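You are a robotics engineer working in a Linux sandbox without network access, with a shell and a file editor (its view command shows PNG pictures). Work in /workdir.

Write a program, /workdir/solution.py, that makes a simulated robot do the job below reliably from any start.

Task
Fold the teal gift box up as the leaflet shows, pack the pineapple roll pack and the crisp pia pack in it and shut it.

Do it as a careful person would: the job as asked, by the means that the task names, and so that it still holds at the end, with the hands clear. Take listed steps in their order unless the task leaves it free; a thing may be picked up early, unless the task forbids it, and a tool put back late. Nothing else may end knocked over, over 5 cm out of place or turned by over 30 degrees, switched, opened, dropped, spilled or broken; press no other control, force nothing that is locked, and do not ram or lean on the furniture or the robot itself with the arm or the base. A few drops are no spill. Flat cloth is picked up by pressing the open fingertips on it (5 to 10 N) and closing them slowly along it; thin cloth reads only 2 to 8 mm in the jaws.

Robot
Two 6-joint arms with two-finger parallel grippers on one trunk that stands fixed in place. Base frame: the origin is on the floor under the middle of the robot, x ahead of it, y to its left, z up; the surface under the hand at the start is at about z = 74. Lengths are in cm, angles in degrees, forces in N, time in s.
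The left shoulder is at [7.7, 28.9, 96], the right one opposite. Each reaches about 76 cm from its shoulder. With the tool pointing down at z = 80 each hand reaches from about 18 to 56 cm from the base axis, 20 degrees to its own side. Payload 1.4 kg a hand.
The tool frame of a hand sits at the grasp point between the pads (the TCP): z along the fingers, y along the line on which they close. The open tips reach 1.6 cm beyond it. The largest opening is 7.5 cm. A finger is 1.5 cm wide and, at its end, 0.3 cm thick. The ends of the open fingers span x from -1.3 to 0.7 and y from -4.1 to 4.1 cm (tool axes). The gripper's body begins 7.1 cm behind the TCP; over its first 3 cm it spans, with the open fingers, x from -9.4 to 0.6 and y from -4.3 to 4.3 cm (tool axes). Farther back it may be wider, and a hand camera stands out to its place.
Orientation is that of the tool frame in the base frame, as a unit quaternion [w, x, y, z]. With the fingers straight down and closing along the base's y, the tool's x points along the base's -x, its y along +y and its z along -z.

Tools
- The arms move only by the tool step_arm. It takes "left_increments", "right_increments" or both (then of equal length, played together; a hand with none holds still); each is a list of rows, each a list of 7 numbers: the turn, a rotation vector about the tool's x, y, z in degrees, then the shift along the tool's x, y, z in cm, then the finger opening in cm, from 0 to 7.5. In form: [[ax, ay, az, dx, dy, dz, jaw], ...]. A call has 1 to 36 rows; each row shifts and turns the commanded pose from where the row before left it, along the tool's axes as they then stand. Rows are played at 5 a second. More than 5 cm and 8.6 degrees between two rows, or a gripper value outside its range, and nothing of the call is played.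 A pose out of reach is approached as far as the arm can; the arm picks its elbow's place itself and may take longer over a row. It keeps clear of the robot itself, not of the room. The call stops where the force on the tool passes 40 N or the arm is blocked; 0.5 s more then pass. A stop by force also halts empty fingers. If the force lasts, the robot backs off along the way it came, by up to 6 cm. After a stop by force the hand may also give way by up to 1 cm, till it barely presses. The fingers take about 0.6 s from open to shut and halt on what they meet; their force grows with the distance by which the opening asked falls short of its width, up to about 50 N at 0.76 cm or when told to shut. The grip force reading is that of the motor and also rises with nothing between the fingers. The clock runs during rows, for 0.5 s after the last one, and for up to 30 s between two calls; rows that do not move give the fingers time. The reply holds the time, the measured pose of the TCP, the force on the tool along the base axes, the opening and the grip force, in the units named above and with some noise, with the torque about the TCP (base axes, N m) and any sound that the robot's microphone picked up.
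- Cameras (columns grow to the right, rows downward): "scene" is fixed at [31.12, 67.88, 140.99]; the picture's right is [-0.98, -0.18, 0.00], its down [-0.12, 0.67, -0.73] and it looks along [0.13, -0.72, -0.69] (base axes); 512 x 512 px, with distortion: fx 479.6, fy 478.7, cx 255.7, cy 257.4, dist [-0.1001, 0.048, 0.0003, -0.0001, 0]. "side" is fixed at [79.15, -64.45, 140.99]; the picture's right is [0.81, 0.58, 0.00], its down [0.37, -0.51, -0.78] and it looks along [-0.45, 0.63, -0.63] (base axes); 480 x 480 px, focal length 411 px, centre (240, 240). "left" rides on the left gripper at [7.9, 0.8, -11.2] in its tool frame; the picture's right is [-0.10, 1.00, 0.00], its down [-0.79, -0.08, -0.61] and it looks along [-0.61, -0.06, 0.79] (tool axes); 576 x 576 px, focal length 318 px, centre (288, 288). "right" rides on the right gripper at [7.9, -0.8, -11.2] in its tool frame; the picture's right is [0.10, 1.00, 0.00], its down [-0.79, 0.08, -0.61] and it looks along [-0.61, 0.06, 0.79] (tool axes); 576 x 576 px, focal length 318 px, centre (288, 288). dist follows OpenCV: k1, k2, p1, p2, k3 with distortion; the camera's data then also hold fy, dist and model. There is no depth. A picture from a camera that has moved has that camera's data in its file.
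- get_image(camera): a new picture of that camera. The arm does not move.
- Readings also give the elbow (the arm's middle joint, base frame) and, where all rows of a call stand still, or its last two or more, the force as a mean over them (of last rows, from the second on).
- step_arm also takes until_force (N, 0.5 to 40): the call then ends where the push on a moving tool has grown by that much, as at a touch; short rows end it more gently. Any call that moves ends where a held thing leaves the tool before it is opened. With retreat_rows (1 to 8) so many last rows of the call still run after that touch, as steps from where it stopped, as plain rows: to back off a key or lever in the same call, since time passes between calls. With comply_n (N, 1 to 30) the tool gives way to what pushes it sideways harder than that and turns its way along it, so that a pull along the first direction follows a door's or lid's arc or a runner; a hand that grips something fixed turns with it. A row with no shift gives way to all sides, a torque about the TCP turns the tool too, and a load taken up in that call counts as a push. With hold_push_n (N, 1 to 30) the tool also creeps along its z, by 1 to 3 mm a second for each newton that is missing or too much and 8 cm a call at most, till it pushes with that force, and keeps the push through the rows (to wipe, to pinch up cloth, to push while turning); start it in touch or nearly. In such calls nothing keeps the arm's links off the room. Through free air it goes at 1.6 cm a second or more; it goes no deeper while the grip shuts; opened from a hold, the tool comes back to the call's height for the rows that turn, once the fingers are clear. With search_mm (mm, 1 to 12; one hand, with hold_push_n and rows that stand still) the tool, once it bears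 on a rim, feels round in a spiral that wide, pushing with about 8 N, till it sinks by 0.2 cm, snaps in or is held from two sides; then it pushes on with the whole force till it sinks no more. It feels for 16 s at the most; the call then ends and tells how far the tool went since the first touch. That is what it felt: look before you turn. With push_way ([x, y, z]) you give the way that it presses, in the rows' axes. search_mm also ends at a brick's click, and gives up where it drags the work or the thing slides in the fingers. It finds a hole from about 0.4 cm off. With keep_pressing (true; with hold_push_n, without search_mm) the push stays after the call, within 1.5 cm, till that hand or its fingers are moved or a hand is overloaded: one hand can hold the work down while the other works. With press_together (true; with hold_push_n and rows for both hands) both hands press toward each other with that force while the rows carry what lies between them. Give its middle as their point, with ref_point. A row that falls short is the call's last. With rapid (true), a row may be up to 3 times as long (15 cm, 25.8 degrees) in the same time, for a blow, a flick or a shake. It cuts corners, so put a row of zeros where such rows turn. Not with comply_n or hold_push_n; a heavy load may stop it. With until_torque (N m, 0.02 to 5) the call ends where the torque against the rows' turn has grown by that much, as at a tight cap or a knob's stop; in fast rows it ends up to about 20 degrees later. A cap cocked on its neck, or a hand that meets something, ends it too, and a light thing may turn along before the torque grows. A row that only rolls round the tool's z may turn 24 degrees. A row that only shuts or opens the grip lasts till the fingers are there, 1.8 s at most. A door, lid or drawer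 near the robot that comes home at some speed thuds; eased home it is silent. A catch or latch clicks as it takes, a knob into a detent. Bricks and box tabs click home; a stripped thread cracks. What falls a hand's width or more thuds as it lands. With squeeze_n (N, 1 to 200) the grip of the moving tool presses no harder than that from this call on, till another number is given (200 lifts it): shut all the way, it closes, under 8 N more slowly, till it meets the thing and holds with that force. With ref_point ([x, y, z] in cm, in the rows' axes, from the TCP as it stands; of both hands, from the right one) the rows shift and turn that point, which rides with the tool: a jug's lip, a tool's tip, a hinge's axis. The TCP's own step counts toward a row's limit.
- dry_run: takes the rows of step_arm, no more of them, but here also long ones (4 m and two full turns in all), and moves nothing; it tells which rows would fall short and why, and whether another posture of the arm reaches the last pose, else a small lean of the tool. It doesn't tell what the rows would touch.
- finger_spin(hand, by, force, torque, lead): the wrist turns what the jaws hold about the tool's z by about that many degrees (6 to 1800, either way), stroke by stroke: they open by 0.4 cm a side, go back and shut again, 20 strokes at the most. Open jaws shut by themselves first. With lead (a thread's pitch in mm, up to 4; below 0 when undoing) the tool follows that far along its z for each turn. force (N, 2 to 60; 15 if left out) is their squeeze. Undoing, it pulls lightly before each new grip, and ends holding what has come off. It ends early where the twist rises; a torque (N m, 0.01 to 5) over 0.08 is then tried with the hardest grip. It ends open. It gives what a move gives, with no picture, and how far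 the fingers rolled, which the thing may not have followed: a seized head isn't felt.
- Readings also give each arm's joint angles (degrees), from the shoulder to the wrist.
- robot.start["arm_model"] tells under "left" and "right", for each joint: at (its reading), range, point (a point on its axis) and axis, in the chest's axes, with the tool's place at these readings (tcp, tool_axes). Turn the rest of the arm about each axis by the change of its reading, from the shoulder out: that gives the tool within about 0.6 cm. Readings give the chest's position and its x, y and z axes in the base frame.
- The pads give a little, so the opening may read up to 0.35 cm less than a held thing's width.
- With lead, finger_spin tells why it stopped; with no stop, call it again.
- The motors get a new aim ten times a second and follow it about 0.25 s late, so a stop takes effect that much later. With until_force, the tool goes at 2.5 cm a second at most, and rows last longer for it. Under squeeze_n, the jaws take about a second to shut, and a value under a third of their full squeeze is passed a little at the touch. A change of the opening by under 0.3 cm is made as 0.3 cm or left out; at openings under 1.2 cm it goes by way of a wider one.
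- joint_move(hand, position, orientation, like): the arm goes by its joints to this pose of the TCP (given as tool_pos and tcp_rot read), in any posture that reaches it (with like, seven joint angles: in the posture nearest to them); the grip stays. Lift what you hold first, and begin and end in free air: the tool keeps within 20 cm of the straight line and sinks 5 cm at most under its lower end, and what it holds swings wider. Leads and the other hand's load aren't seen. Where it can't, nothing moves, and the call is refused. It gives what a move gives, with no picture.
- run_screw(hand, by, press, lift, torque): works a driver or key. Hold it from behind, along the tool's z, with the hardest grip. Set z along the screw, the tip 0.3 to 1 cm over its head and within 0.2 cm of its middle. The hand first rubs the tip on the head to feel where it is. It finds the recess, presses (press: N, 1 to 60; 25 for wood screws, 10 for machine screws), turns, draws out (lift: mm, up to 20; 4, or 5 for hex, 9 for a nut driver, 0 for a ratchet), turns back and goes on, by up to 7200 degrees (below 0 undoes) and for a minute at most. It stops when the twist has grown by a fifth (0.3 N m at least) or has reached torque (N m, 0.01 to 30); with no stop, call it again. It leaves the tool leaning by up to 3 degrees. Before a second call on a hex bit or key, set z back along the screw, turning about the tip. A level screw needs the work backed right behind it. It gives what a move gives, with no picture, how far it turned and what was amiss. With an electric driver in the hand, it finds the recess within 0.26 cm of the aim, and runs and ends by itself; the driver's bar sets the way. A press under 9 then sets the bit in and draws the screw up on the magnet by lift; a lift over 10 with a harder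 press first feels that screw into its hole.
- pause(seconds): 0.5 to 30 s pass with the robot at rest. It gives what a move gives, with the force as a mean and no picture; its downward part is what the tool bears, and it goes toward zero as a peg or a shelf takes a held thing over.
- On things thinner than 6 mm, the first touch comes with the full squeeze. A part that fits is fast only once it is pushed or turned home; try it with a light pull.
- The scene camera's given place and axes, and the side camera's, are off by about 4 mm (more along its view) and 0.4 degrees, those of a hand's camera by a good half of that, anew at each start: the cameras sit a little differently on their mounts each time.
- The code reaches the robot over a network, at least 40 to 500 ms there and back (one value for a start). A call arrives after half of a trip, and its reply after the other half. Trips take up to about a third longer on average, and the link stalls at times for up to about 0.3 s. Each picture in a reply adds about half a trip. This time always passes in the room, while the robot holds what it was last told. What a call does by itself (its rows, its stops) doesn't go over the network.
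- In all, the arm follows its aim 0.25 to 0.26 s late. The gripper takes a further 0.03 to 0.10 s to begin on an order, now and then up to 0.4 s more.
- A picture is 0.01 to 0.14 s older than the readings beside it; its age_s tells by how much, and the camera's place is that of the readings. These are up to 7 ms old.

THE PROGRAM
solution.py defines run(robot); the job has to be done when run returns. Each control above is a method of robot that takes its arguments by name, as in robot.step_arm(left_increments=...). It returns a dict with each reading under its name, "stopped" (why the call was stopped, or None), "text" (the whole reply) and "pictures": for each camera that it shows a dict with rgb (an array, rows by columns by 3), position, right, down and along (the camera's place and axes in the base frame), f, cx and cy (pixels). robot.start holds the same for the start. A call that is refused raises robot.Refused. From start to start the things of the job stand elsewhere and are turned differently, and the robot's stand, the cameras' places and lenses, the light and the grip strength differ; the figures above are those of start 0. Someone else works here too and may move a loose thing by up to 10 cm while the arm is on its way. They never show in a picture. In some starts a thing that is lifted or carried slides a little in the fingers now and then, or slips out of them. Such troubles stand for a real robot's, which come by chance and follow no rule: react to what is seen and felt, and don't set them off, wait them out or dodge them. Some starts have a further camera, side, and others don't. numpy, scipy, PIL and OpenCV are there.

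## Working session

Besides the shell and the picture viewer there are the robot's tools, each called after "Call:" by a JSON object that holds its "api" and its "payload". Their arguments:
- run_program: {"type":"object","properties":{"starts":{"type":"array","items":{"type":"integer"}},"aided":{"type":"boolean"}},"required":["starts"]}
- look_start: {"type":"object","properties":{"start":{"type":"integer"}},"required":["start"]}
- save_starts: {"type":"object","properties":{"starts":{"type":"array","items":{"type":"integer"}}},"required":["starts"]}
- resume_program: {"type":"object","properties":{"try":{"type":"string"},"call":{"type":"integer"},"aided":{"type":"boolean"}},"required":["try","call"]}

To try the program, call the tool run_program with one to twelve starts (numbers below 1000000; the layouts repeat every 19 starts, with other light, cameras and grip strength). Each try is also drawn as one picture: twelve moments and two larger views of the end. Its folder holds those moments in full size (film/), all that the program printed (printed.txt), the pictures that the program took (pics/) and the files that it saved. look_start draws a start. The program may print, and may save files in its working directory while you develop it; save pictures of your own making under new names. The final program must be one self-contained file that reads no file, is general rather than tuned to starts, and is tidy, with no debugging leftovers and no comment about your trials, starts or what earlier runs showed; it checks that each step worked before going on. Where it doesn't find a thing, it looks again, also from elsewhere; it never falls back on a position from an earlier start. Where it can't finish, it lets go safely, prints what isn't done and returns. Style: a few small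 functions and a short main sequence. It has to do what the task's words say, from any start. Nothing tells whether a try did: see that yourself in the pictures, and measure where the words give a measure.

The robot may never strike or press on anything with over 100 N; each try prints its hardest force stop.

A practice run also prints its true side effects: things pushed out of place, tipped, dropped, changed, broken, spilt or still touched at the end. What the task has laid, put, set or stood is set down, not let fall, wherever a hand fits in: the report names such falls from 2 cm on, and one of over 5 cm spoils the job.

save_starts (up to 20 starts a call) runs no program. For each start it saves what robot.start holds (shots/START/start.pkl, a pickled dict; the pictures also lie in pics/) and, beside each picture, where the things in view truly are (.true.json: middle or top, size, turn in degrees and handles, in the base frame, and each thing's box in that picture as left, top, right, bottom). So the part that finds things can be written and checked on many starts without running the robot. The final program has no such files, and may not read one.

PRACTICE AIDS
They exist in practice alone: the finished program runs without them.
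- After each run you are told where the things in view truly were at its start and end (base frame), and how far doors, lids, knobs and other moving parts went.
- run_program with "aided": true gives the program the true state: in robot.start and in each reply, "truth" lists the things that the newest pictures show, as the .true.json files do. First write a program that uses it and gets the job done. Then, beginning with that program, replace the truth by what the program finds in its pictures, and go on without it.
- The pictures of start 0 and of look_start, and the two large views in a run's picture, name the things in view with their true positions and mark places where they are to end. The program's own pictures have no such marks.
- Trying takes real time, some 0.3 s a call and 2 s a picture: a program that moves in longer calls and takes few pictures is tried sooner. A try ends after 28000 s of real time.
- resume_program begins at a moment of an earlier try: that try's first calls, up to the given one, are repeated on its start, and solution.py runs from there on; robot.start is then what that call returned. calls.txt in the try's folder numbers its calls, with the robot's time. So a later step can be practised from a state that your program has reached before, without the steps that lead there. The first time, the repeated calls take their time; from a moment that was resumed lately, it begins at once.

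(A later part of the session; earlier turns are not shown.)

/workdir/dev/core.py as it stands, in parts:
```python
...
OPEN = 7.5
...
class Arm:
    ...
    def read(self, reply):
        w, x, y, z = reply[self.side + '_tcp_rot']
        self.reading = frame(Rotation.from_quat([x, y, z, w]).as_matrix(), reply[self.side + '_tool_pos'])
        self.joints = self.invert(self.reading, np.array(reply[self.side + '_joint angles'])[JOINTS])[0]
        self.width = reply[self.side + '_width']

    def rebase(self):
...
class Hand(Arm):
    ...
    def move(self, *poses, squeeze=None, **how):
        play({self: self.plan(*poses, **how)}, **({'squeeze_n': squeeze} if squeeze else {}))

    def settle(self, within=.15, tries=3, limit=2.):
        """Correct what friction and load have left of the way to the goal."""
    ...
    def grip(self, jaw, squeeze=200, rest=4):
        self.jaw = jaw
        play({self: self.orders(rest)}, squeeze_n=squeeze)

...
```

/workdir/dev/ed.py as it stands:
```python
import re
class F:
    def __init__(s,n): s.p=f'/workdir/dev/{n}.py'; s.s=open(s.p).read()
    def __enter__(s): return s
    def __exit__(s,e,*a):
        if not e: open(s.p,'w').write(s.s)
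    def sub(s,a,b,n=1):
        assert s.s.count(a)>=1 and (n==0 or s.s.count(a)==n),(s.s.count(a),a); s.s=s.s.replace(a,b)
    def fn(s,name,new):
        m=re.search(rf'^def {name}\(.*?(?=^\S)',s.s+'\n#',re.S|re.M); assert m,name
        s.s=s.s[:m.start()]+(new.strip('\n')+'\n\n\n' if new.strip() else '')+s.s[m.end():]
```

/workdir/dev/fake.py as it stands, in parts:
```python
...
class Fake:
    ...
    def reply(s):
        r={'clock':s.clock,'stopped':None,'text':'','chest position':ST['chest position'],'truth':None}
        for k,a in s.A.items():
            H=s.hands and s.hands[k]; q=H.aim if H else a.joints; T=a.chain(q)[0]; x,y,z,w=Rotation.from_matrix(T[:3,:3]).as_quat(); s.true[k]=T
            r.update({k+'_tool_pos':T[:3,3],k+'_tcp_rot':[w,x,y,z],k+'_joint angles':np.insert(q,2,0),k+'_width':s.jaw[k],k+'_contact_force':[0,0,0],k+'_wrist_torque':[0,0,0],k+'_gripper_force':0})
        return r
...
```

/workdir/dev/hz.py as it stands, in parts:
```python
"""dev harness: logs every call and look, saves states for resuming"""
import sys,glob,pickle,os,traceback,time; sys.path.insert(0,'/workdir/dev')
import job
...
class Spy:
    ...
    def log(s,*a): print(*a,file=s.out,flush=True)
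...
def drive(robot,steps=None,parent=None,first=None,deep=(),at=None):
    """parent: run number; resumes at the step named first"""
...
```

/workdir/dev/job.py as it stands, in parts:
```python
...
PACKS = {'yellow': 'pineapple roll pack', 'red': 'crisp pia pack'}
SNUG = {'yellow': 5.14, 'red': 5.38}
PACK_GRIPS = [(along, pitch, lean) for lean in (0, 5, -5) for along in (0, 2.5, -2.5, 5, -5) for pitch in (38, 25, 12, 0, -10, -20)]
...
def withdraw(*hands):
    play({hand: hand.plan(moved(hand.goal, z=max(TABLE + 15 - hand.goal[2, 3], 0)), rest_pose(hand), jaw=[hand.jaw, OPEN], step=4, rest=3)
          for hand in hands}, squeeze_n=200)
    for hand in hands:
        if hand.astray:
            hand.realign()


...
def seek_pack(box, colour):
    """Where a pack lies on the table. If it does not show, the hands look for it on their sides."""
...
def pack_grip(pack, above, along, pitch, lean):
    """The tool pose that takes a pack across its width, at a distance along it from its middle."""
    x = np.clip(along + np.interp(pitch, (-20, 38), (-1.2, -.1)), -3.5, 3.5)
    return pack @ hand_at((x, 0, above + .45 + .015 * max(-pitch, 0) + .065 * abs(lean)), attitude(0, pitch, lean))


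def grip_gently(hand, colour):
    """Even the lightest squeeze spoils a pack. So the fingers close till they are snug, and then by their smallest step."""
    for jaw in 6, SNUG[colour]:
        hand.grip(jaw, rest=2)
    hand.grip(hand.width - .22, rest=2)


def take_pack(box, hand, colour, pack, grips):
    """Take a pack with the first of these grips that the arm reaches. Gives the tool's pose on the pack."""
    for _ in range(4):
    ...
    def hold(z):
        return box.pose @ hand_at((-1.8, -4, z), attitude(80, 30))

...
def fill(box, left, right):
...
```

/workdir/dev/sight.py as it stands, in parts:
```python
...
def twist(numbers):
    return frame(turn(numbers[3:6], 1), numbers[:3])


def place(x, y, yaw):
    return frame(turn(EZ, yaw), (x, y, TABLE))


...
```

```bash
cd /workdir; sed -i "s/^V=.*/V={'now':(U[[5,0,1]],S),'rxydd':([U[5],U[0],U[1],U[5]+1.2*U[1],U[5]-1.2*U[1]],S),'rxydd.8':([U[5],U[0],U[1],U[5]+.8*U[1],U[5]-.8*U[1]],S),'xyrdd':([U[0],U[1],U[5],U[5]+U[1],U[5]-U[1]],S)}/" dev/pf.py; timeout 550 dev/py dev/pf.py 134 135 141 144 150; grep -n "freedom\|^PACK_CORNERS" dev/job.py dev/sight.py; grep -E "^#(3[0-9]|4[0-9]) " runs/141_start47/log.txt | sed -E 's/ +/ /g' | cut -c1-140
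```

```text
134_start36 44 red [11.8 12.6 13.4 12.6] [-0.3 -0.2  0.  -0. ]
135_start46 60 yellow [-7.  -6.  -6.8 -6. ] [ 0.  -0.2 -0.  -0.1]
135_start47 42 red [5.5 5.5 3.7 5.5] [-0.1  0.  -0.2 -0.1]
135_start47 64 yellow [-2.7  0.4 -0.4 -0.4] [-2.5 -0.  -0.1  0. ]
135_start50 44 red [ 2.6 -0.5  0.3  0.3] [-2.2 -0.3 -0.1  0. ]
135_start56 59 red [-2.4 -1.6 -1.6 -1.6] [-0. -0.  0. -0.]
135_start56 106 red [4.2 4.2 4.2 4.2] [ 0.  0.  0. -0.]
135_start56 119 red [4.5 4.5 3.7 2.7] [-0.  -0.   0.  -0.1]
135_start56 132 red [2.  3.8 2.  3.8] [-0.1 -0.1 -0.1  0. ]
141_start47 42 red [6.6 7.  7.6 7.8] [-0.2 -0.1 -0.1  0. ]
150_start128 528 red [ 4.8 -0.2  0.2 -0. ] [-4.4 -0.  -0.   0. ]
150_start131 517 yellow [-7.3  1.2 -0.1  0.2] [-8.8 -0.1  0.  -0.1]
150_start134 503 red [6.7 0.  0.  0. ] [-7.3 -0.   0.  -0.1]
150_start134 576 red [-1.6 -0.7 -3.2 -2.4] [-0.   0.  -0.1 -0. ]
['now', 'rxydd', 'rxydd.8', 'xyrdd'] 173 rms [1.7  1.47 1.51 1.47] max [11.76 12.6  13.44 12.6 ]
dev/job.py:512:        held = fit_pack(box.views, colour, hand.true_pose() @ np.linalg.inv(grasp), freedom=[0], least=.15)
dev/sight.py:8:PACK_CORNERS = np.mgrid[-5:6:10, -2.6:3:5.2, 0:2:1.8].reshape(3, -1).T
dev/sight.py:359:def fit_pack(views, colour, pose, freedom=(5, 0, 1), least=.6):
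dev/sight.py:363:        for unit in np.diag([.5, .5, .5, 5, 5, 12])[list(freedom)]:
#32 park_packs>seek_pack:126 find_pack yellow [38.5 42.7 74. 30.6] true [ 38.6 42.9 74.9 -148. 0. ]
#36 park_packs>seek_pack:126 find_pack red [ 37.4 -31.1 74. -88.4] true [ 37.6 -31.3 74.9 93. 0. ]
#40 parked>seek_pack:126 find_pack red [ 37.5 -31.2 74. -85.8] true [ 37.6 -31.3 74.9 93. 0. ]
#42 park>take_pack:154 fit_pack red [ 37.2 -31.2 74. -87.6] true [ 37.6 -31.3 74.9 93. 0. ]
```

```bash
cd /workdir; cat > /tmp/e.py <<'E'
import sys; sys.path.insert(0,'/workdir/dev')
from ed import *
with F('sight') as f:
    f.sub("PACK_CORNERS = np.mgrid[-5:6:10, -2.6:3:5.2, 0:2:1.8].reshape(3, -1).T\n","PACK_CORNERS = np.mgrid[-5:6:10, -2.6:3:5.2, 0:2:1.8].reshape(3, -1).T\nPACK_MOVES = [(0, 0, 12), (.5, 0, 0), (0, .5, 0), (0, .55, 12), (0, -.55, 12)]  # along, across, turn\n")
    f.sub("freedom=(5, 0, 1), least=.6","moves=PACK_MOVES, least=.6")
    f.sub('''        for unit in np.diag([.5, .5, .5, 5, 5, 12])[list(freedom)]:
            trials = [pose @ twist(count * step * unit) for count in (0, -1, 1, -2, 2, -3, 3)]''','''        for x, y, yaw in moves:
            trials = [pose @ twist(count * step * np.array([x, y, 0, 0, 0, yaw])) for count in (0, -1, 1, -2, 2, -3, 3)]''')
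with F('core') as f:
    f.sub("        self.width = reply[self.side + '_width']\n","        self.width, self.grip_force = reply[self.side + '_width'], reply[self.side + '_gripper_force']\n")
with F('job') as f:
    f.sub("freedom=[0], least=.15","moves=[(.5, 0, 0)], least=.15")
    f.sub("SNUG = {'yellow': 5.14, 'red': 5.38}","SNUG = {'yellow': [5.14], 'red': [5.58, 5.48, 5.38]}")
    f.fn('grip_gently','''def grip_gently(hand, colour):
    """Even the lightest squeeze spoils a pack. So the fingers close by their smallest step, from ever snugger openings, till they hold."""
    for snug in SNUG[colour]:
        for jaw in 6, snug:
            hand.grip(jaw, rest=2)
        hand.grip(hand.width - .22, rest=2)
        if hand.grip_force > 1.6:
            return
''')
E
dev/py /tmp/e.py; grep -n "def twist" -A3 dev/sight.py
cat > solution.py <<'E'
import sys; sys.path.insert(0,'/workdir/dev')
import hz
from job import *
def askew(box,left,right):
    hand=right
    for off in 0,7,-7,10,4,-12:
        pack=seek_pack(box,'red'); t=box.robot.packs['crisp']; pack=place(t[0],t[1],(t[3]+90)%180-90+off); g=(0,38,0)
        hand.move(pack_grip(pack,5,*g),pack_grip(pack,3,*g),jaw=OPEN); hand.settle(.2,2); hand.move(pack_grip(pack,0,*g),step=1.5); hand.settle(.3,1)
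        box.robot.log(f'#{box.robot.n} off {off}'); grip_gently(hand,'red'); hand.grip(OPEN); hand.move(pack_grip(pack,9,*g))
    withdraw(hand)
def run(robot): hz.drive(robot,[askew,fill],parent='150',first='fill') if 0 else hz.drive(robot,[askew,lambda *a:fill(*a)],parent='150',first='fill')
E
```

```text
14:def twist(numbers):
15-    return frame(turn(numbers[3:6], 1), numbers[:3])
16-
17-
```

Call:
{"api": "resume_program", "payload": {"try": "150_start134", "call": 464, "aided": true}}

```text
start 134: the program ran to its end; ended at 1056 s after 239 calls; force stops 0; side effects: none; picture: runs/151_start134/film.png
truly, at the start (base frame, cm): teal gift box middle [39.1, 0.3, 74.1], turned -118.0 degrees; pineapple roll pack middle [50.3, 37.1, 74.9], turned -175.0 degrees; teal gift box inside top [39.4, 0.2, 74.3], turned -118.0 degrees; crisp pia pack middle [29.6, -30.7, 74.9], turned 137.0 degrees; teal gift box right wall top middle [32.1, -12.7, 74.1], turned to 0.0 degrees (shut 90.0, open 0.0); teal gift box right inner wall middle [30.6, -15.7, 74.1], turned to 0.0 degrees (shut 90.0, open 0.0); teal gift box right outer wall middle [33.7, -9.7, 74.1], turned to -0.0 degrees (shut 90.0, open 0.0); teal gift box right front ear middle [26.3, -4.9, 74.1], turned to -0.0 degrees (shut 90.0, open 0.0); teal gift box right back ear middle [41.9, -13.2, 74.1], turned to 0.0 degrees (shut 90.0, open 0.0); teal gift box front wall middle [31.2, 4.5, 74.1], turned to 0.0 degrees (shut 90.0, open 0.0); teal gift box back wall middle [47.0, -3.9, 74.1], turned to -0.0 degrees (shut 90.0, open 0.0); teal gift box right lid wing middle [50.4, -16.4, 74.1], turned to 0.0 degrees (shut 90.0, open 0.0); teal gift box lid middle [54.7, -8.0,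 74.1], turned to -0.0 degrees (shut 90.0, open 0.0); teal gift box left outer wall middle [44.4, 10.4, 74.1], turned to -0.0 degrees (shut 90.0, open 0.0); teal gift box left front ear middle [36.3, 13.9, 74.1], turned to -0.0 degrees (shut 90.0, open 0.0); teal gift box left back ear middle [51.8, 5.6, 74.1], turned to 0.0 degrees (shut 90.0, open 0.0)
truly, at the end (base frame, cm): teal gift box middle [41.9, 0.7, 74.1], turned -88.0 degrees; pineapple roll pack middle [42.4, 1.2, 75.2], turned -180.0 degrees; teal gift box inside top [42.3, 0.7, 74.3], turned -88.0 degrees; crisp pia pack middle [38.5, -37.2, 74.9], turned 179.0 degrees; teal gift box left lid wing middle [46.9, 10.3, 86.1], turned to 12.5 degrees (shut 90.0, open 0.0); teal gift box right lid wing middle [48.1, -8.6, 86.1], turned to -0.5 degrees (shut 90.0, open 0.0); teal gift box left wall top middle [41.6, 8.7, 80.3], turned to 86.4 degrees (shut 90.0, open 0.0); teal gift box right wall top middle [42.2, -7.4, 80.3], turned to 87.6 degrees (shut 90.0, open 0.0); teal gift box left outer wall middle [41.5, 9.0, 77.2], turned to 89.5 degrees (shut 90.0, open 0.0); teal gift box right front ear middle [38.9, -7.5, 77.1], turned to 89.5 degrees (shut 90.0, open 0.0); teal gift box tuck flap middle [47.7, 0.9, 94.4], turned to -1.0 degrees (shut 90.0, open 0.0); teal gift box left inner wall middle [41.6, 8.3, 77.3], turned to 92.9 degrees (shut 90.0, open 0.0); teal gift box right outer wall middle [42.2, -7.7, 77.2], turned to 89.5 degrees (shut 90.0, open 0.0); teal gift box right inner wall middle [42.2, -7.0, 77.3], turned to 91.7 degrees (shut 90.0, open 0.0); teal gift box right back ear middle [45.5, -7.2, 77.1], turned to 89.5 degrees (shut 90.0, open 0.0); teal gift box lid middle [47.7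, 0.9, 86.0], turned to 1.2 degrees (shut 90.0, open 0.0)
truly, parts that move: teal gift box right wall top turns from 90 (shut) to 0 (open) degrees: 0 at the start, 0 to 98.2 on the way, 87.6 at the end; teal gift box right inner wall turns from 90 (shut) to 0 (open) degrees: 0 at the start, 0 to 108.6 on the way, 91.7 at the end; teal gift box right outer wall turns from 90 (shut) to 0 (open) degrees: -0 at the start, -0.1 to 90.4 on the way, 89.5 at the end; teal gift box right front ear turns from 90 (shut) to 0 (open) degrees: -0 at the start, -25.2 to 150.1 on the way, 89.5 at the end; teal gift box right back ear turns from 90 (shut) to 0 (open) degrees: 0 at the start, -23 to 159 on the way, 89.5 at the end; teal gift box front wall turns from 90 (shut) to 0 (open) degrees: 0 at the start, 0 to 147.1 on the way, 89.3 at the end; teal gift box back wall turns from 90 (shut) to 0 (open) degrees: -0 at the start, -0 to 146.5 on the way, 89.5 at the end; teal gift box right lid wing turns from 90 (shut) to 0 (open) degrees: 0 at the start, -5.1 to 6.4 on the way, -0.5 at the end
Trouble while trying to put the crisp pia pack in: the crisp pia pack has slipped out of the fingers
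Trouble while trying to put the crisp pia pack in: the crisp pia pack has slipped out of the fingers
Trouble while trying to put the crisp pia pack in: the crisp pia pack has slipped out of the fingers
Trouble while trying to put the crisp pia pack in: the crisp pia pack has slipped out of the fingers
STOP in <lambda> could not put the crisp pia pack in
```

```bash
cd /workdir; grep -E "grip_gently|off |take_pack:.*fit_pack|packed|==" runs/151_start134/log.txt | sed -E 's/.* w ([0-9.]+\/[0-9.]+) F.*/\1/; s/ +/ /g' | cut -c1-110 | awk '/^[0-9]/{printf "%s ",$0;next}{printf "\n%s  ",$0}'
```

```text
== askew after call 464 t=0  
#472 off 0  6.00/0.2 5.60/0.1 5.30/0.2 6.00/0.1 5.50/0.1 5.22/0.2 6.02/0.1 5.41/0.0 5.15/1.9 
#491 off 7  5.95/0.1 5.55/0.1 5.33/4.1 
#503 off -7  6.00/0.1 5.60/0.0 5.36/3.2 
#515 off 10  5.95/0.0 5.57/0.2 5.39/5.5 
#527 off 4  5.98/0.1 5.58/0.1 5.30/0.4 6.00/0.0 5.50/0.0 5.25/2.5 
#541 off -12  6.00/0.0 5.57/0.0 5.26/0.1 5.97/0.1 5.47/0.0 5.17/0.0 5.97/0.2 5.38/0.2 5.07/0.0 
== <lambda> after call 553 t=861.3  
#553 fill>packed:543 fit_pack yellow None true [ 37.7 39.7 74.9 180. 0. ]  
#561 put_pack>take_pack:157 fit_pack yellow [37.7 39.7 74. -1. ] true [ 37.7 39.7 74.9 180. 0. ]  5.95/0.1 5.14/0.7 4.77/1.8 
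#584 fill>packed:543 fit_pack yellow [42.7 0.8 74.3 -0.2] true [ 42.4 1.2 75.2 -180. 0. ]  
#584 fill>packed:543 fit_pack red None true [ 38. -38.6 74.9 172. 0. ]  
#592 put_pack>take_pack:157 fit_pack red [ 38. -38.6 74. -7.7] true [ 38. -38.6 74.9 172. 0. ]  5.97/0.0 5.57/0.0 5.26/0.0 5.97/0.0 5.47/0.1 5.17/0.0 5.97/0.1 5.38/0.1 5.07/0.0 
#614 fill>packed:543 fit_pack red None true [ 38.1 -38. 74.9 173. 0. ]  
#622 put_pack>take_pack:157 fit_pack red [ 38.1 -38.1 74. -6.4] true [ 38.1 -38. 74.9 173. 0. ]  5.97/0.0 5.57/0.0 5.26/0.0 5.97/0.1 5.47/0.1 5.17/0.0 5.97/0.2 5.38/0.0 5.07/0.0 
#644 fill>packed:543 fit_pack red None true [ 38.2 -37.4 74.9 176. 0. ]  
#650 put_pack>take_pack:157 fit_pack red [ 38.2 -37.7 74. -4.4] true [ 38.2 -37.4 74.9 176. 0. ]  5.97/0.0 5.57/0.1 5.26/0.1 5.97/0.0 5.47/0.1 5.17/0.1 5.97/0.1 5.38/0.1 5.07/0.0 
#672 fill>packed:543 fit_pack red None true [ 38.4 -37.2 74.9 177. 0. ]  
#680 put_pack>take_pack:157 fit_pack red [ 38.4 -37.5 74. -2.5] true [ 38.4 -37.2 74.9 177. 0. ]  5.97/0.0 5.57/0.0 5.26/0.1 5.97/0.1 5.47/0.0 5.17/0.0 5.97/0.0 5.38/0.1 5.07/0.1 
#703 fill>packed:543 fit_pack red None true [ 38.5 -37.2 74.9 179. 0. ]  
== STOP could not put the crisp pia pack in  
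```

```bash
cd /workdir; ls dev | head -100; wc -l dev/core.py dev/model.py dev/sight.py dev/job.py; cat dev/build.py; cat dev/harness
```

```text
__pycache__
base0.py
build.py
cal0.pkl
core.py
core_087.py
earway.py
ed.py
exp.py
fake.py
fk.py
geo.py
gt.py
h.py
harness
hz.py
job.py
job_088.py
job_105.py
job_120.py
job_123.py
job_126.py
job_134.py
job_135.py
job_143.py
job_148.py
k1.py
k2.py
k3.py
k4.py
k5.py
k6.py
kin.py
kin0.py
kj.py
kload.py
latch.py
lc
ld
lg
ll
merged_108.py
merged_126.py
merged_142.py
merged_143.py
model.py
mot.py
ovl.py
pf.py
pg.py
pics.py
py
rect.py
replay.py
see.py
sh.py
show.py
sight.py
sight_134.py
steps.py
steps_085.py
strip.py
stub.py
t1.py
t2.py
t3.py
t4.py
t5.py
t6.py
t7.py
t8.py
vis0.py
  278 dev/core.py
   41 dev/model.py
  376 dev/sight.py
  747 dev/job.py
 1442 total
import re
head='''"""Fold the teal gift box from its flat blank, put the two packs in and shut it.

The box is tracked by fitting a jointed model of the blank to the teal outline in all pictures. In the box's frame x runs
from the front wall to the lid, y to the left and z up from the table. Lengths are in cm, angles in degrees, forces in N.
"""
import re
from contextlib import suppress
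from itertools import product

import cv2
import numpy as np
from scipy.ndimage import map_coordinates
from scipy.optimize import lsq_linear
from scipy.spatial import cKDTree
from scipy.spatial.transform import Rotation
'''
parts=[]
for name,title in ('core','The arms'),('model','The blank'),('sight','Seeing'),('job','The job'):
    src=open(f'/workdir/dev/{name}.py').read()
    src=re.sub(r'^(import|from) .*\n','',src,flags=re.M).strip('\n')
    parts.append(f'# ---- {title} ----\n\n{src}\n')
open('/workdir/solution.py','w').write(head+'\n'+'\n\n'.join(parts))
#!/bin/bash
# usage: dev/harness "args to hz.drive after robot"
cat > /workdir/solution.py <<EOT
import sys; sys.path.insert(0,'/workdir/dev')
import hz
from job import *
def run(robot): hz.drive(robot${1:+,$1})
EOT
cat /workdir/solution.py
```

```bash
cd /workdir; cat dev/job.py | head -520
```

```text
from sight import *

PACKS = {'yellow': 'pineapple roll pack', 'red': 'crisp pia pack'}
SNUG = {'yellow': [5.14], 'red': [5.58, 5.48, 5.38]}
PACK_GRIPS = [(along, pitch, lean) for lean in (0, 5, -5) for along in (0, 2.5, -2.5, 5, -5) for pitch in (38, 25, 12, 0, -10, -20)]
SURVEY = [((-70, 15, -30), (38, 22, 9)), ((-50, 50, -45), (32, 12, 9)), ((-10, 55, -15), (40, 14, 11)),
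          ((10, -10, -15), (40, 14, 17)), ((-80, 0, 0), (46, 22, 17)), ((-80, 50, 45), (42, 20, 13))]

EAR_WAYS = {  # x, y, z, heading, pitch, lean
    'back': [(9.7, 12.4, 3.3, -90, 60, 20), (6.3, 12.3, 3.3, -90, 60, 18), (4, 11.5, 3.1, -88, 58, 13), (2.5, 10, 2.8, -77, 53, 9),
             (2.2, 8.2, 2.7, -65, 50, 5), (2.5, 6.4, 2.5, -55, 50, 5), (3.4, 5.2, 2.2, -45, 50, 5)],
    'front': [(-9, 12.2, 1.3, -90, 48, 22), (-5.6, 12.2, 1.3, -90, 48, 22), (-4, 11.6, 1.8, -90, 48, 18), (-2.9, 10.2, 2.6, -90, 50, 10),
              (-2.6, 8.3, 2.9, -90, 50, 3), (-3, 6.4, 2.7, -90, 50, 0), (-4, 5.1, 2.3, -90, 50, 0)]}
SIDE_RISE = [  # y, z, lean, opening, inward force, upward force
    (17.2, 3.3, 45, 0, .8, .5), (15.8, 5.6, 45, 0, .6, .6), (13.8, 7.5, 42, 3.5, .7, .5), (11.4, 8.8, 42, 6, .8, .2),
    (8.6, 9.3, 42, 6.5, 1, -.2), (6.25, 9.05, 42, 6.5, 1.2, -.8)]
SIDE_CATCH = [(10.6, 12, 45, 7.5, 0, 0), (10.2, 8.3, 45, 7.5, 0, 0), (7.2, 8.5, 45, 7.5, .5, .5), (5.6, 9.3, 44, 7.3, 1.2, .3)]
SIDE_ROLL = [(5.1, 8.3, 38, 6, 1.1, -1.6), (4.25, 7.1, 28, 5.6, .4, -2), (3.8, 5.4, 18, 5.3, -.3, -2.2), (4.15, 3.35, 8, 4.65, 0, -2),
             (4.85, 2.15, 3, 3.9, 0, -1.5), (5.7, 1.6, 0, 3, 0, -1)]
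LATCHED = {'outer': 89.6, 'top': 81, 'inner': 98.5, 'front ear': 90, 'back ear': 90}
SPRUNG = {'outer': 51, 'top': 40, 'inner': 70}
WING_WAY = [  # x, y, heading, lean
    (8.6, 11.1, -90, 0), (5.6, 11.1, -90, 0), (3.7, 10.6, -85, 5), (2.6, 9.3, -75, 5),
    (2.4, 7.4, -65, 5), (2.7, 5.6, -55, 5), (3.3, 4.7, -50, 5), (4.15, 4.1, -45, 5)]


def sided(hand, point, heading, pitch, lean=0, aside=0.):
    """A pose that is given for the left hand, mirrored for the right."""
    return hand_at(np.multiply(point, (1, hand.sign, 1)), attitude(hand.sign * heading, pitch, hand.sign * lean), hand.sign * aside)


def pinch(hand, x, y, slant, off=0.):
    """The tool pose, on the flat blank, that takes a panel by its faces from the hand's side and the blank's end."""
    end, out, cosine, sine = np.sign(x) * EX, hand.sign * EY, np.cos(np.radians(slant)), np.sin(np.radians(slant))
    along, across = -cosine * end - sine * out, cosine * out - sine * end
    return hand_at((x, hand.sign * y, CARD / 2 + off), np.c_[across, np.cross(along, across), along])


def crease(length, angle):
    """The moment in N cm that bends a crease of this length to an angle."""
    return .022 * length * min(angle, .37 * angle + 8.2)


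def easiest(hand, options, poses):
    """The first option whose poses the arm reaches with ease, or else the one that it reaches best."""
    leeways = []
    for option in options:
        leeways.append(min(map(hand.leeway, poses(option))))
        if leeways[-1] >= 5:
            break
    return options[np.argmax(leeways)]


def rest_pose(hand):
    return sided(hand, (34, 25, TABLE + 23), -65, 35)


def withdraw(*hands):
    play({hand: hand.plan(moved(hand.goal, z=max(TABLE + 15 - hand.goal[2, 3], 0)), rest_pose(hand), jaw=[hand.jaw, OPEN], step=4, rest=3)
          for hand in hands}, squeeze_n=200)
    for hand in hands:
        if hand.astray:
            hand.realign()


def clamp(hand, panel, squeeze):
    hand.grip(0, squeeze)
    if not .08 < hand.width < 1:
        raise Trouble(f'the {panel} is not between the fingers')


def back_off(hand):
    """Let go where the hand stands and leave along the fingers."""
    hand.rebase()
    here = hand.goal
    for pose in here, moved(here @ frame(origin=-4 * EZ), z=2):
        with suppress(Trouble):
            hand.move(pose, jaw=min(hand.width + 1.5, OPEN), rest=3)
    with suppress(Trouble):
        withdraw(hand)


def insist(box, task, done, action, *hands, tries=4):
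    """Repeat an action of these hands until the pictures show that it has worked."""
    for _ in range(tries):
        if done():
            return
        try:
            action(box, *hands)
        except Trouble as trouble:
            print(f'Trouble while trying to {task}: {trouble}')
            for hand in hands:
                back_off(hand)
            box.look({name: max(angle, -5) for name, angle in box.folds.items() if abs(angle) > 8}, loose=1.5)
    if not done():
        raise Trouble(f'could not {task}')


def survey(box, *hands):
    """Find the blank, and learn from pictures of it where the hands and cameras truly are."""
    first = [box.view(camera, picture) for camera, picture in box.robot.start['pictures'].items()]
    play({hand: hand.plan(rest_pose(hand), jaw=OPEN, step=4, rest=3) for hand in hands})
    box.photograph()
    for side in box.hands:
        box.mounts[side] = finger_mount([view for view in first + box.views if view.camera == side], box.given_mounts[side])
    box.state[:3] = 38, 0, 0
    box.search(first + box.views, 25, 180)
    box.look(loose=1.5, creep=0, reaches=(40, 25, 16, 10, 6, 4, 3))
    if not box.fits():
        raise Trouble('the blank is not to be seen')
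    middle = np.clip(apply(box.pose, 5 * EX)[1], -9, 9)
    for angles, point in SURVEY:
        play({hand: hand.plan(moved(sided(hand, point, *angles), y=middle, z=TABLE), step=4, rest=5) for hand in hands})
        box.look(loose=0, creep=0, reaches=(25, 16, 10, 6, 4, 3), cameras=box.hands)
        box.calibrate_hands()
    box.calibrate_hands(final=True)
    withdraw(*hands)


def seek_pack(box, colour):
    """Where a pack lies on the table. If it does not show, the hands look for it on their sides."""
    for point in None, (36, 32, 18), (48, 28, 18), (28, 42, 18):
        if point:
            play({hand: hand.plan(moved(sided(hand, point, 0, 15), z=TABLE), step=4, rest=3) for hand in box.hands.values()})
        box.photograph()
        pack = find_pack(box.views, colour)
        if pack is not None:
            return pack
    raise Trouble(f'the {PACKS[colour]} is not to be seen')


def pack_grip(pack, above, along, pitch, lean):
    """The tool pose that takes a pack across its width, at a distance along it from its middle."""
    x = np.clip(along + np.interp(pitch, (-20, 38), (-1.2, -.1)), -3.5, 3.5)
    return pack @ hand_at((x, 0, above + .45 + .015 * max(-pitch, 0) + .065 * abs(lean)), attitude(0, pitch, lean))


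def grip_gently(hand, colour):
    """Even the lightest squeeze spoils a pack. So the fingers close by their smallest step, from ever snugger openings, till they hold."""
    for snug in SNUG[colour]:
        for jaw in 6, snug:
            hand.grip(jaw, rest=2)
        hand.grip(hand.width - .22, rest=2)
        if hand.grip_force > 1.6:
            return


def take_pack(box, hand, colour, pack, grips):
    """Take a pack with the first of these grips that the arm reaches. Gives the tool's pose on the pack."""
    for _ in range(4):
        options = [(end, grip) for grip in grips for end in (pack, pack @ frame(turn(EZ, 180)))]
        pack, grip = easiest(hand, options, lambda option: [pack_grip(option[0], z, *option[1]) for z in (0, 8.5)])
        hand.move(moved(hand.goal, z=max(TABLE + 10 - hand.goal[2, 3], 0)), pack_grip(pack, 9.5, *grip), pack_grip(pack, 3.5, *grip),
                  jaw=OPEN, squeeze=200)
        hand.settle(.2, 2)
        box.photograph([hand.side])
        seen = fit_pack(box.views, colour, pack)
        if seen is not None and gap(seen, pack)[0] < 2 and gap(seen, pack)[1] < 15:
            hand.move(pack_grip(seen, 3, *grip), pack_grip(seen, 0, *grip), step=1.5)
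            hand.settle(.3, 1)
            grip_gently(hand, colour)
            return hand_at(apply(np.linalg.inv(seen), hand.tip()) * (1, 0, 1), attitude(0, *grip[1:]))
        hand.move(pack_grip(pack, 11.5, *grip))
        pack = seek_pack(box, colour)
    raise Trouble(f'cannot grip the {PACKS[colour]}')


def park_packs(box, left, right):
    """Lay the packs to either side, out of the way of the folding."""
    packs = {colour: seek_pack(box, colour) for colour in PACKS}
    for hand, colour in zip((right, left), sorted(packs, key=lambda colour: packs[colour][1, 3])):
        spot = place(38, 40 * hand.sign, 0)

        def parked():
            packs[colour] = seek_pack(box, colour)
            return gap(packs[colour], spot)[0] < 2.5 and abs(packs[colour][1, 0]) < .4

        def park(box, hand):
            grasp = take_pack(box, hand, colour, packs[colour], PACK_GRIPS)
            hand.move(moved(hand.goal, z=1.4), moved(spot @ grasp, z=1.4))
            hand.move(moved(spot @ grasp, z=-.1), step=.5, push=-EZ)
            hand.grip(OPEN)
            withdraw(hand)

        insist(box, f'lay the {PACKS[colour]} aside', parked, park, hand)


def shift_blank(box, *hands):
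    """Draw the flat blank square before the robot, with the fingertips as pegs in the notches behind the back ears."""
    def peg(hand, pose, y, z):
        point = apply(pose, (12.3 + .4 * (y - 9), hand.sign * y, z))
        ahead, aside, _ = point - hand.pivots[0]
        return hand_at(point, attitude(np.degrees(np.arctan2(aside, ahead)), np.interp(np.hypot(ahead, aside), (38, 60), (22, 46))))

    def skim(hand, pose, y):
        """A fingertip that is pushed ahead would dig in, so it goes a little higher."""
        way = (peg(hand, pose, y, 0) - hand.goal)[:2, 3]
        ahead = way @ hand.goal[:2, 2] / np.linalg.norm(way) / np.linalg.norm(hand.goal[:2, 2])
        return hand.plan(peg(hand, pose, y, lift[hand] + .35 * max(ahead, 0)), step=.7)

    play({hand: hand.plan(peg(hand, box.pose, 11, 8), jaw=0, rest=3) for hand in hands})
    box.look()
    start, lift = box.pose, dict.fromkeys(hands, -.2)
    goal = place(np.clip(min(apply(start, [(12.2, 8.7, 0), (12.2, -8.7, 0)])[:, 0]) - 12.7, 28.5, 35), 0, 0)
    play({hand: hand.plan(peg(hand, start, 11, 6), peg(hand, start, 11, 1.2))
          + hand.plan(peg(hand, start, 11, -.5), step=.4, rest=3) for hand in hands})
    for hand in hands:
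        hand.level(TABLE)
    length = max(gap(peg(hand, start, 8.7, 0), peg(hand, goal, 8.7, 0))[0] for hand in hands)
    for stop in [(start, 9.9)] + [(blend(start, goal, share), 8.7) for share in np.linspace(0, 1 + .5 / length, int(length / 1.5) + 2)]:
        play({hand: skim(hand, *stop) for hand in hands})
        for hand in hands:
            lift[hand] = max(lift[hand] + .8 * (TABLE + .12 - hand.tip()[2]) + .2 * max(hand.lag() - 1.2, 0), -.6)
    play({hand: hand.plan(peg(hand, goal, 9.5, .8), peg(hand, goal, 10.5, 8), rest=3) for hand in hands})
    withdraw(*hands)
    box.look(dict(x=goal[0, 3], y=0, yaw=0))


def pry(box, hand, flap, edge, out, heading, pitch, top, least):
    """Lift a flat flap to a height: one finger stands behind its crease while the other draws its edge up."""
    side, foot = np.sign(turn(EZ, heading) @ EY @ out), np.array([*edge, CARD]) + out * (.7 - OPEN)
    pitch = easiest(hand, pitch + np.arange(0, 16, 5),
                    lambda pitch: [box.pose @ hand_at(foot, attitude(heading, pitch, side * lift), -side * 3.4) for lift in (-6, top)])

    def at(z, lift, width=OPEN):
        return box.pose @ hand_at(foot + z * EZ, attitude(heading, pitch, side * lift), -side * width / 2)

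    def lever(box, hand):
        hand.move(at(7, -1.5), jaw=OPEN, squeeze=200, rest=3)
        box.look()
        hand.move(at(5, -1.5), at(1.2, -1.5))
        hand.settle()
        hand.move(at(.1, -1.5), at(0, -1.5), push=[-3 * EZ, -25 * EZ], step=.5)
        hand.move(at(0, 1.5, 6.8), push=-25 * EZ, jaw=0, swing=.5, squeeze=4)
        hand.move(at(0, top, 6.7), push=-25 * EZ, swing=3, squeeze=8)
        hand.move(at(.2, top, 6.6), at(2, top), at(8, top / 2), jaw=OPEN, squeeze=200, rest=3)
        box.look({flap: max(box[flap], 14)})

    insist(box, f'lift the {flap} flap', lambda: box.height(flap) > least, lever, hand, tries=6)
    withdraw(hand)


def pry_front(box):
    hand = box.hands['left' if box['yaw'] > 4 else 'right']
    crowded = hand.sign * box['y'] < -4
    if crowded:
        hand.other.move(sided(hand.other, (30, 42, TABLE + 21), 0, 15), step=4, rest=3)
    pry(box, hand, 'front', (-11.85, 3.5 * hand.sign), -EX, -90 * hand.sign, 15, 38, 1.7)
    if crowded:
        withdraw(hand.other)


def set_up(box, left, right):
    """Bring the blank within reach. If its front may then overhang the table, that is lifted first."""
    box.look(creep=0)
    if box['x'] > 37:
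        pry_front(box)
    insist(box, 'slide the blank into place', lambda: 27.5 < box['x'] < 36.3 and abs(box['y']) < 2.5 and abs(box['yaw']) < 7,
           shift_blank, left, right, tries=6)


def lift_back(box, hand, helper):
    """Slip a finger under the raised wing and lift the lid, and the back wall with it, while the helper holds the base."""
    def at(wall, y, x=15.75, z=-.1, lid=0):
        return box.pose @ hand_at(apply(panel_pose('lid', {'back': wall, 'lid': lid}), (x, y, z)), attitude(0, max(10 - wall / 5, 0), -55))

    def hold(z):
        return box.pose @ hand_at((-1.8, -4, z), attitude(80, 30))

    helper.move(hold(7), hold(1.3), jaw=6)
    helper.settle(.4, 1)
    helper.move(hold(.4), hold(.2), push=[-3 * EZ, -13 * EZ], step=.5, rest=3)
    box.look()
    hand.move(at(0, 13.2, 16.25, 7.3), at(0, 13.2, 16.25, 1.3), jaw=0)
    hand.move(at(0, 13, 16.25, .4), step=.5)
    hand.settle()
    hand.move(at(0, 11, 16.25, .4), at(0, 9.8, 16.25, 1.15), at(0, 8.5, 15.95, .85), at(0, 7.2, z=.45), push=-2 * EY, step=.5)
    walls = 8, 15, 22, 32, 42, 55, 68, 80, 92
    forces = [turn(EY, -wall) @ EZ * (crease(16, wall) + 9 * np.cos(np.radians(wall))) / 9.9 - 2 * EY for wall in walls]
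    hand.move(*[at(wall, 6.8, lid=wall / 7) for wall in walls], push=forces, step=1)
    hand.settle(.6, 1)
    hand.move(at(75, 6.8), at(55, 7), at(38, 7.3), at(36, 10, z=-.85), at(36, 14, z=-.85))
    helper.move(hold(.6), hold(7))
    withdraw(hand, helper)
    box.look({'back': 40, 'left wing': 20})


def lid_grip(hand, pose, wall, y=5.5, off=0., slant=63):
    return pose @ panel_pose('lid', {'back': wall}) @ pinch(hand, 17.2, y, slant, off)


def carry(box, hand, x, within=(1.3, 5)):
    """Slide the box by its lid until it stands square at this distance before the robot."""
    def at(pose, wall, *where):
        return hand_at(apply(lid_grip(hand, pose, wall, *where), TIP), lid_grip(hand, pose, max(wall, 60), slant=58 if x > 40 else 66)[:3, :3])

    def slide(box, hand):
        wall = box['back'] + .45 * box['lid']
        lift = .09 * max(60 - wall, 0)
        hand.move(at(box.pose, wall, 13.5, 1), jaw=6.5, squeeze=200)
        hand.move(at(box.pose, wall, 5.5, 1), at(box.pose, wall, 5.5, lift), step=1.5)
        hand.settle(.3, 1)
        clamp(hand, 'lid', 40)
        hand.move(at(goal, 88 if x > 40 else wall, 5.5, lift), step=1)
        hand.settle(.2, 2)
        hand.grip(6.5)
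        hand.move(at(goal, wall + 3), at(goal, wall + 3, 13.5), step=1.5)
        withdraw(hand)
        box.look({'x': x, 'y': 0, 'yaw': 0, 'back': wall, 'left wing': 12, 'lid': 2})

    goal = place(x, 0, 0)
    insist(box, 'move the box into reach', lambda: np.less(gap(box.pose, goal), within).all(), slide, hand)


def lift_flaps(box, left, right):
    """Get every panel that has to be taken hold of off the table."""
    def lift(box, *hands):
        pry(box, left, 'left wing', (18.3, 12.35), EY, 0, 30, 38, .65)
        lift_back(box, *hands)

    insist(box, 'lift the back wall', lambda: box['back'] > 30, lift, left, right)
    carry(box, left, 35.7)
    pry_front(box)
    for hand in right, left:
        pry(box, hand, hand.side + ' inner', (1, 20.9 * hand.sign), hand.sign * EY, 0, 15, 42, .75)


def twist_wall(box, hand, wall, grip, bend, least, leave):
    """Take a wall by its ear and hold it bent far over, until it stays standing."""
    ear = f'{hand.side} {wall} ear'

    def at(angle, out=0., sink=0., bent=None):
        bent = np.interp(angle, (40, 90, 157), (bend, 0, -22)) if bent is None else bent
        return moved(pose @ panel_pose(ear, {wall: angle, ear: bent}) @ moved(grip, y=hand.sign * out), z=-sink)

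    def near(out):
        return hand_at(apply(at(max(box[wall], 27), out, bent=box[ear]), TIP), at(first)[:3, :3])

    pose, first = box.pose, max(box[wall], 41)
    hand.move(moved(at(75, 6), z=4), moved(near(3.5), z=2), jaw=2.6, squeeze=200, rest=3)
    box.look()
    pose = box.pose
    hand.move(near(3.5), step=1)
    hand.settle(.2, 2)
    hand.move(near(0), step=1)
    hand.settle(.3, 1)
    for dwell in 20, 30, 30:
        clamp(hand, ear, 30)
        hand.move(*[at(angle, sink=.2) for angle in np.linspace(first, 157, 14)], push=-3 * EZ)
        hand.settle(.2, 1)
        box.robot.pause(seconds=dwell)
        first = least + 2
        hand.move(*[at(angle, sink=.2) for angle in np.linspace(157, first, 8)[1:]], push=-EZ)
        hand.move(at(first), jaw=3.2, rest=4)
        box.look({wall: first, f'left {wall} ear': -10, f'right {wall} ear': -10})
        if box[wall] > least:
            break
    hand.grip(0, 30)
    hand.move(at(leave, sink=.2, bent=-5), push=-3 * EZ, step=1)
    hand.grip(2.6)
    hand.move(at(leave, 4, bent=-5), moved(at(leave, 6, bent=-5), z=5))
    withdraw(hand)
    box.look({wall: leave})


def raise_walls(box, left, right):
    insist(box, 'stand the back wall up', lambda: box['back'] > 70,
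           lambda box, hand: twist_wall(box, hand, 'back', pinch(hand, 9.35, 11.2, 58), 18, 76, 82), right)
    carry(box, left, 42.7)
    insist(box, 'stand the front wall up', lambda: box['front'] > 62,
           lambda box, hand: twist_wall(box, hand, 'front', pinch(hand, -9.45, 11.8, 61), 15, 85, 70), right)


def lean_lid(box, hand, wall):
    hand.move(moved(lid_grip(hand, box.pose, wall), z=-.1), push=-5 * EZ, step=.5)
    hand.settle(.35, 1)
    box.look({'back': wall})


def hold_lid(box, hand, wall):
    """Pinch the standing lid and press the box to the table with it."""
    now = max(box['back'], 74)
    hand.move(lid_grip(hand, box.pose, now, 14, .5), jaw=6, squeeze=200)
    hand.move(lid_grip(hand, box.pose, now, 5.5, .3), lid_grip(hand, box.pose, now), step=1.5)
    hand.settle(.3, 1)
    clamp(hand, 'lid', 50)
    lean_lid(box, hand, wall)


def let_slip(box, hand):
    """Open a pinch and leave to the side."""
    hand.move(hand.goal, rest=2)
    hand.grip(4.5)
    hand.move(moved(hand.goal, *8.5 * hand.sign * box.pose[:3, 1] + EZ))
    withdraw(hand)


def sweep_ear(box, hand, wall):
    """Push an ear in and far over with the fingertips, so that it stays in."""
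    way = [box.pose @ sided(hand, stop[:3], *stop[3:]) for stop in EAR_WAYS[wall]]
    inward = -EX if wall == 'back' else EX
    forces = [crease(5.5, angle) / 4.3 * turn(EZ, -angle * hand.sign * inward[0]) @ inward for angle in (0, 10, 35, 60, 90, 120, 150)]
    hand.move(moved(way[0], y=4 * hand.sign, z=5), way[0], jaw=0, squeeze=200)
    hand.settle(.3, 1)
    hand.move(*way[:5], push=forces[:5], step=1)
    hand.settle(.4, 1)
    hand.move(*way[5:], push=forces[5:], step=1)
    hand.settle(.2, 2)
    box.robot.pause(seconds=2)
    hand.move(*way[5:2:-1], box.pose @ sided(hand, (-1.5 * inward[0], 12, 9), -80, 45), step=1, rest=3)
    box.look({f'{hand.side} {wall} ear': 80, wall: box[wall]})


def nudge_front(box, hand):
    """Push the front wall upright again."""
    def at(x, z):
        return box.pose @ sided(hand, (x, 5, z), -90, 35, 12)

    hand.move(at(-10.5, 10), at(-10, 4), jaw=0)
    hand.move(at(-6.6, 4), step=1, push=EX)
    hand.settle(.3, 1)
    hand.move(at(-8.5, 4.2), at(-9, 10), step=.8, rest=3)
    box.look({'front': 86})


def fold_ears(box, left, right):
    def open_ears():
        return [wall for wall in EAR_WAYS if box[f'{hand.side} {wall} ear'] < 62]

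    def sweep(box, hand, helper):
        carry(box, left, 42.5, (2.2, 6))
        hold_lid(box, helper, 81)
        for wall in open_ears():
            sweep_ear(box, hand, wall)
        withdraw(hand)
        let_slip(box, helper)
        box.look()
        for wall in EAR_WAYS:
            box.measure(f'{hand.side} {wall} ear')

    for hand, helper in (right, left), (left, right):
        insist(box, f'fold the {hand.side} ears in', lambda: not open_ears(), sweep, hand, helper, tries=3)


def of_side(hand, folds):
    return {f'{hand.side} {part}': angle for part, angle in folds.items()}


def side_pose(box, hand, y, z, lean, jaw=0, *_):
    """The pose across a side of the box, with the inner fingertip at this place."""
    deep = np.interp(z, (1.5, 4.6), (1, 0)) * (y < 9)
    return box.pose @ sided(hand, (-2.1 + .8 * deep, y, z), 0, np.interp(y, (14, 19.5), (36 - 5 * deep, 20)), -lean, -jaw / 2)


def press_tabs(box, hand, squeeze, lean):
    """Pinch a rolled side at its foot and shear it, so that its tabs go down into their slots."""
    hand.move(side_pose(box, hand, 7.8, 1.6, 0), jaw=0, squeeze=squeeze, rest=8)
    if not .4 < hand.width < 2:
        raise Trouble('the side is not between the fingers')
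    hand.move(side_pose(box, hand, 8, 1.5, -lean), push=-8 * EZ, swing=2.5, rest=5)
    hand.move(side_pose(box, hand, 8, 1.7, 2 - lean), rest=2)
    hand.move(hand.goal, side_pose(box, hand, 7.7, 1.8, 0), jaw=3, swing=4)


def roll_side(box, hand, helper):
    """Sweep a side up, or catch it if it has sprung back, roll it over the ears between the fingers, and latch it."""
    def at(*stop):
        return side_pose(box, hand, *stop)

    def follow(way, step):
        hand.move(*[at(*stop) for stop in way], jaw=[stop[3] for stop in way], push=[(0, -hand.sign * stop[4], stop[5]) for stop in way], step=step)
        if hand.lag() > 2:
            raise Trouble('the side has jammed')

    hold_lid(box, helper, 88 if box.fixed else 81)
    if not box.fixed:
        nudge_front(box, hand)
        insist(box, 'push the front wall upright', lambda: box['front'] > 83, nudge_front, hand, tries=2)
    if box[hand.side + ' top'] + box[hand.side + ' inner'] < 65:
        hand.move(moved(at(22.3, 9, 45), x=-3), at(22.3, 5, 45), at(22.3, .9, 45), jaw=0, squeeze=200)
        hand.settle(.2, 2)
        hand.move(at(21.5, .45, 45), at(20.3, .45, 45), at(19.6, 1.1, 45), at(18.6, 1.8, 45), step=.5)
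        follow(SIDE_RISE, 1)
        box.look(of_side(hand, {'outer': 88, 'top': 10, 'inner': 32}))
    else:
        hand.move(moved(at(12, 14, 45, OPEN), x=-3), jaw=OPEN, squeeze=200)
        follow(SIDE_CATCH, 1)
    lean_lid(box, helper, 90)
    follow(SIDE_ROLL, .7)
    hand.settle(.3, 1)
    box.look(of_side(hand, LATCHED))
    for squeeze, lean in (32, 15), (30, 20), (26, 24), (40, 26):
        if hand.clicks < 2:
            press_tabs(box, hand, squeeze, lean)
    withdraw(hand)
    let_slip(box, helper)
    box.look(of_side(hand, LATCHED if hand.clicks else SPRUNG))


def fold_sides(box, left, right):
    for hand, helper in (left, right), (right, left):
        carry(box, left, 42.5, (2.2, 6))
        hand.clicks = helper.clicks = 0
        insist(box, f'latch the {hand.side} side', lambda: hand.clicks > 1, roll_side, hand, helper, tries=3)
        box.fix(of_side(hand, LATCHED))
    box.fix({'front': 89.5, 'back': 89.6})


def put_pack(box, colour, level):
    """Set a pack down in the box, lengthwise and against the back wall, which leaves room for the tuck flap."""
    def at(x, y, z):
        return box.pose @ moved(grasp, x, hand.sign * y, z)

    def seen_grasp():
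        held = fit_pack(box.views, colour, hand.true_pose() @ np.linalg.inv(grasp), moves=[(.5, 0, 0)], least=.15)
        if held is None:
            raise Trouble(f'the {PACKS[colour]} has slipped out of the fingers')
        return np.linalg.inv(held) @ hand.true_pose()

    pack = seek_pack(box, colour)
```

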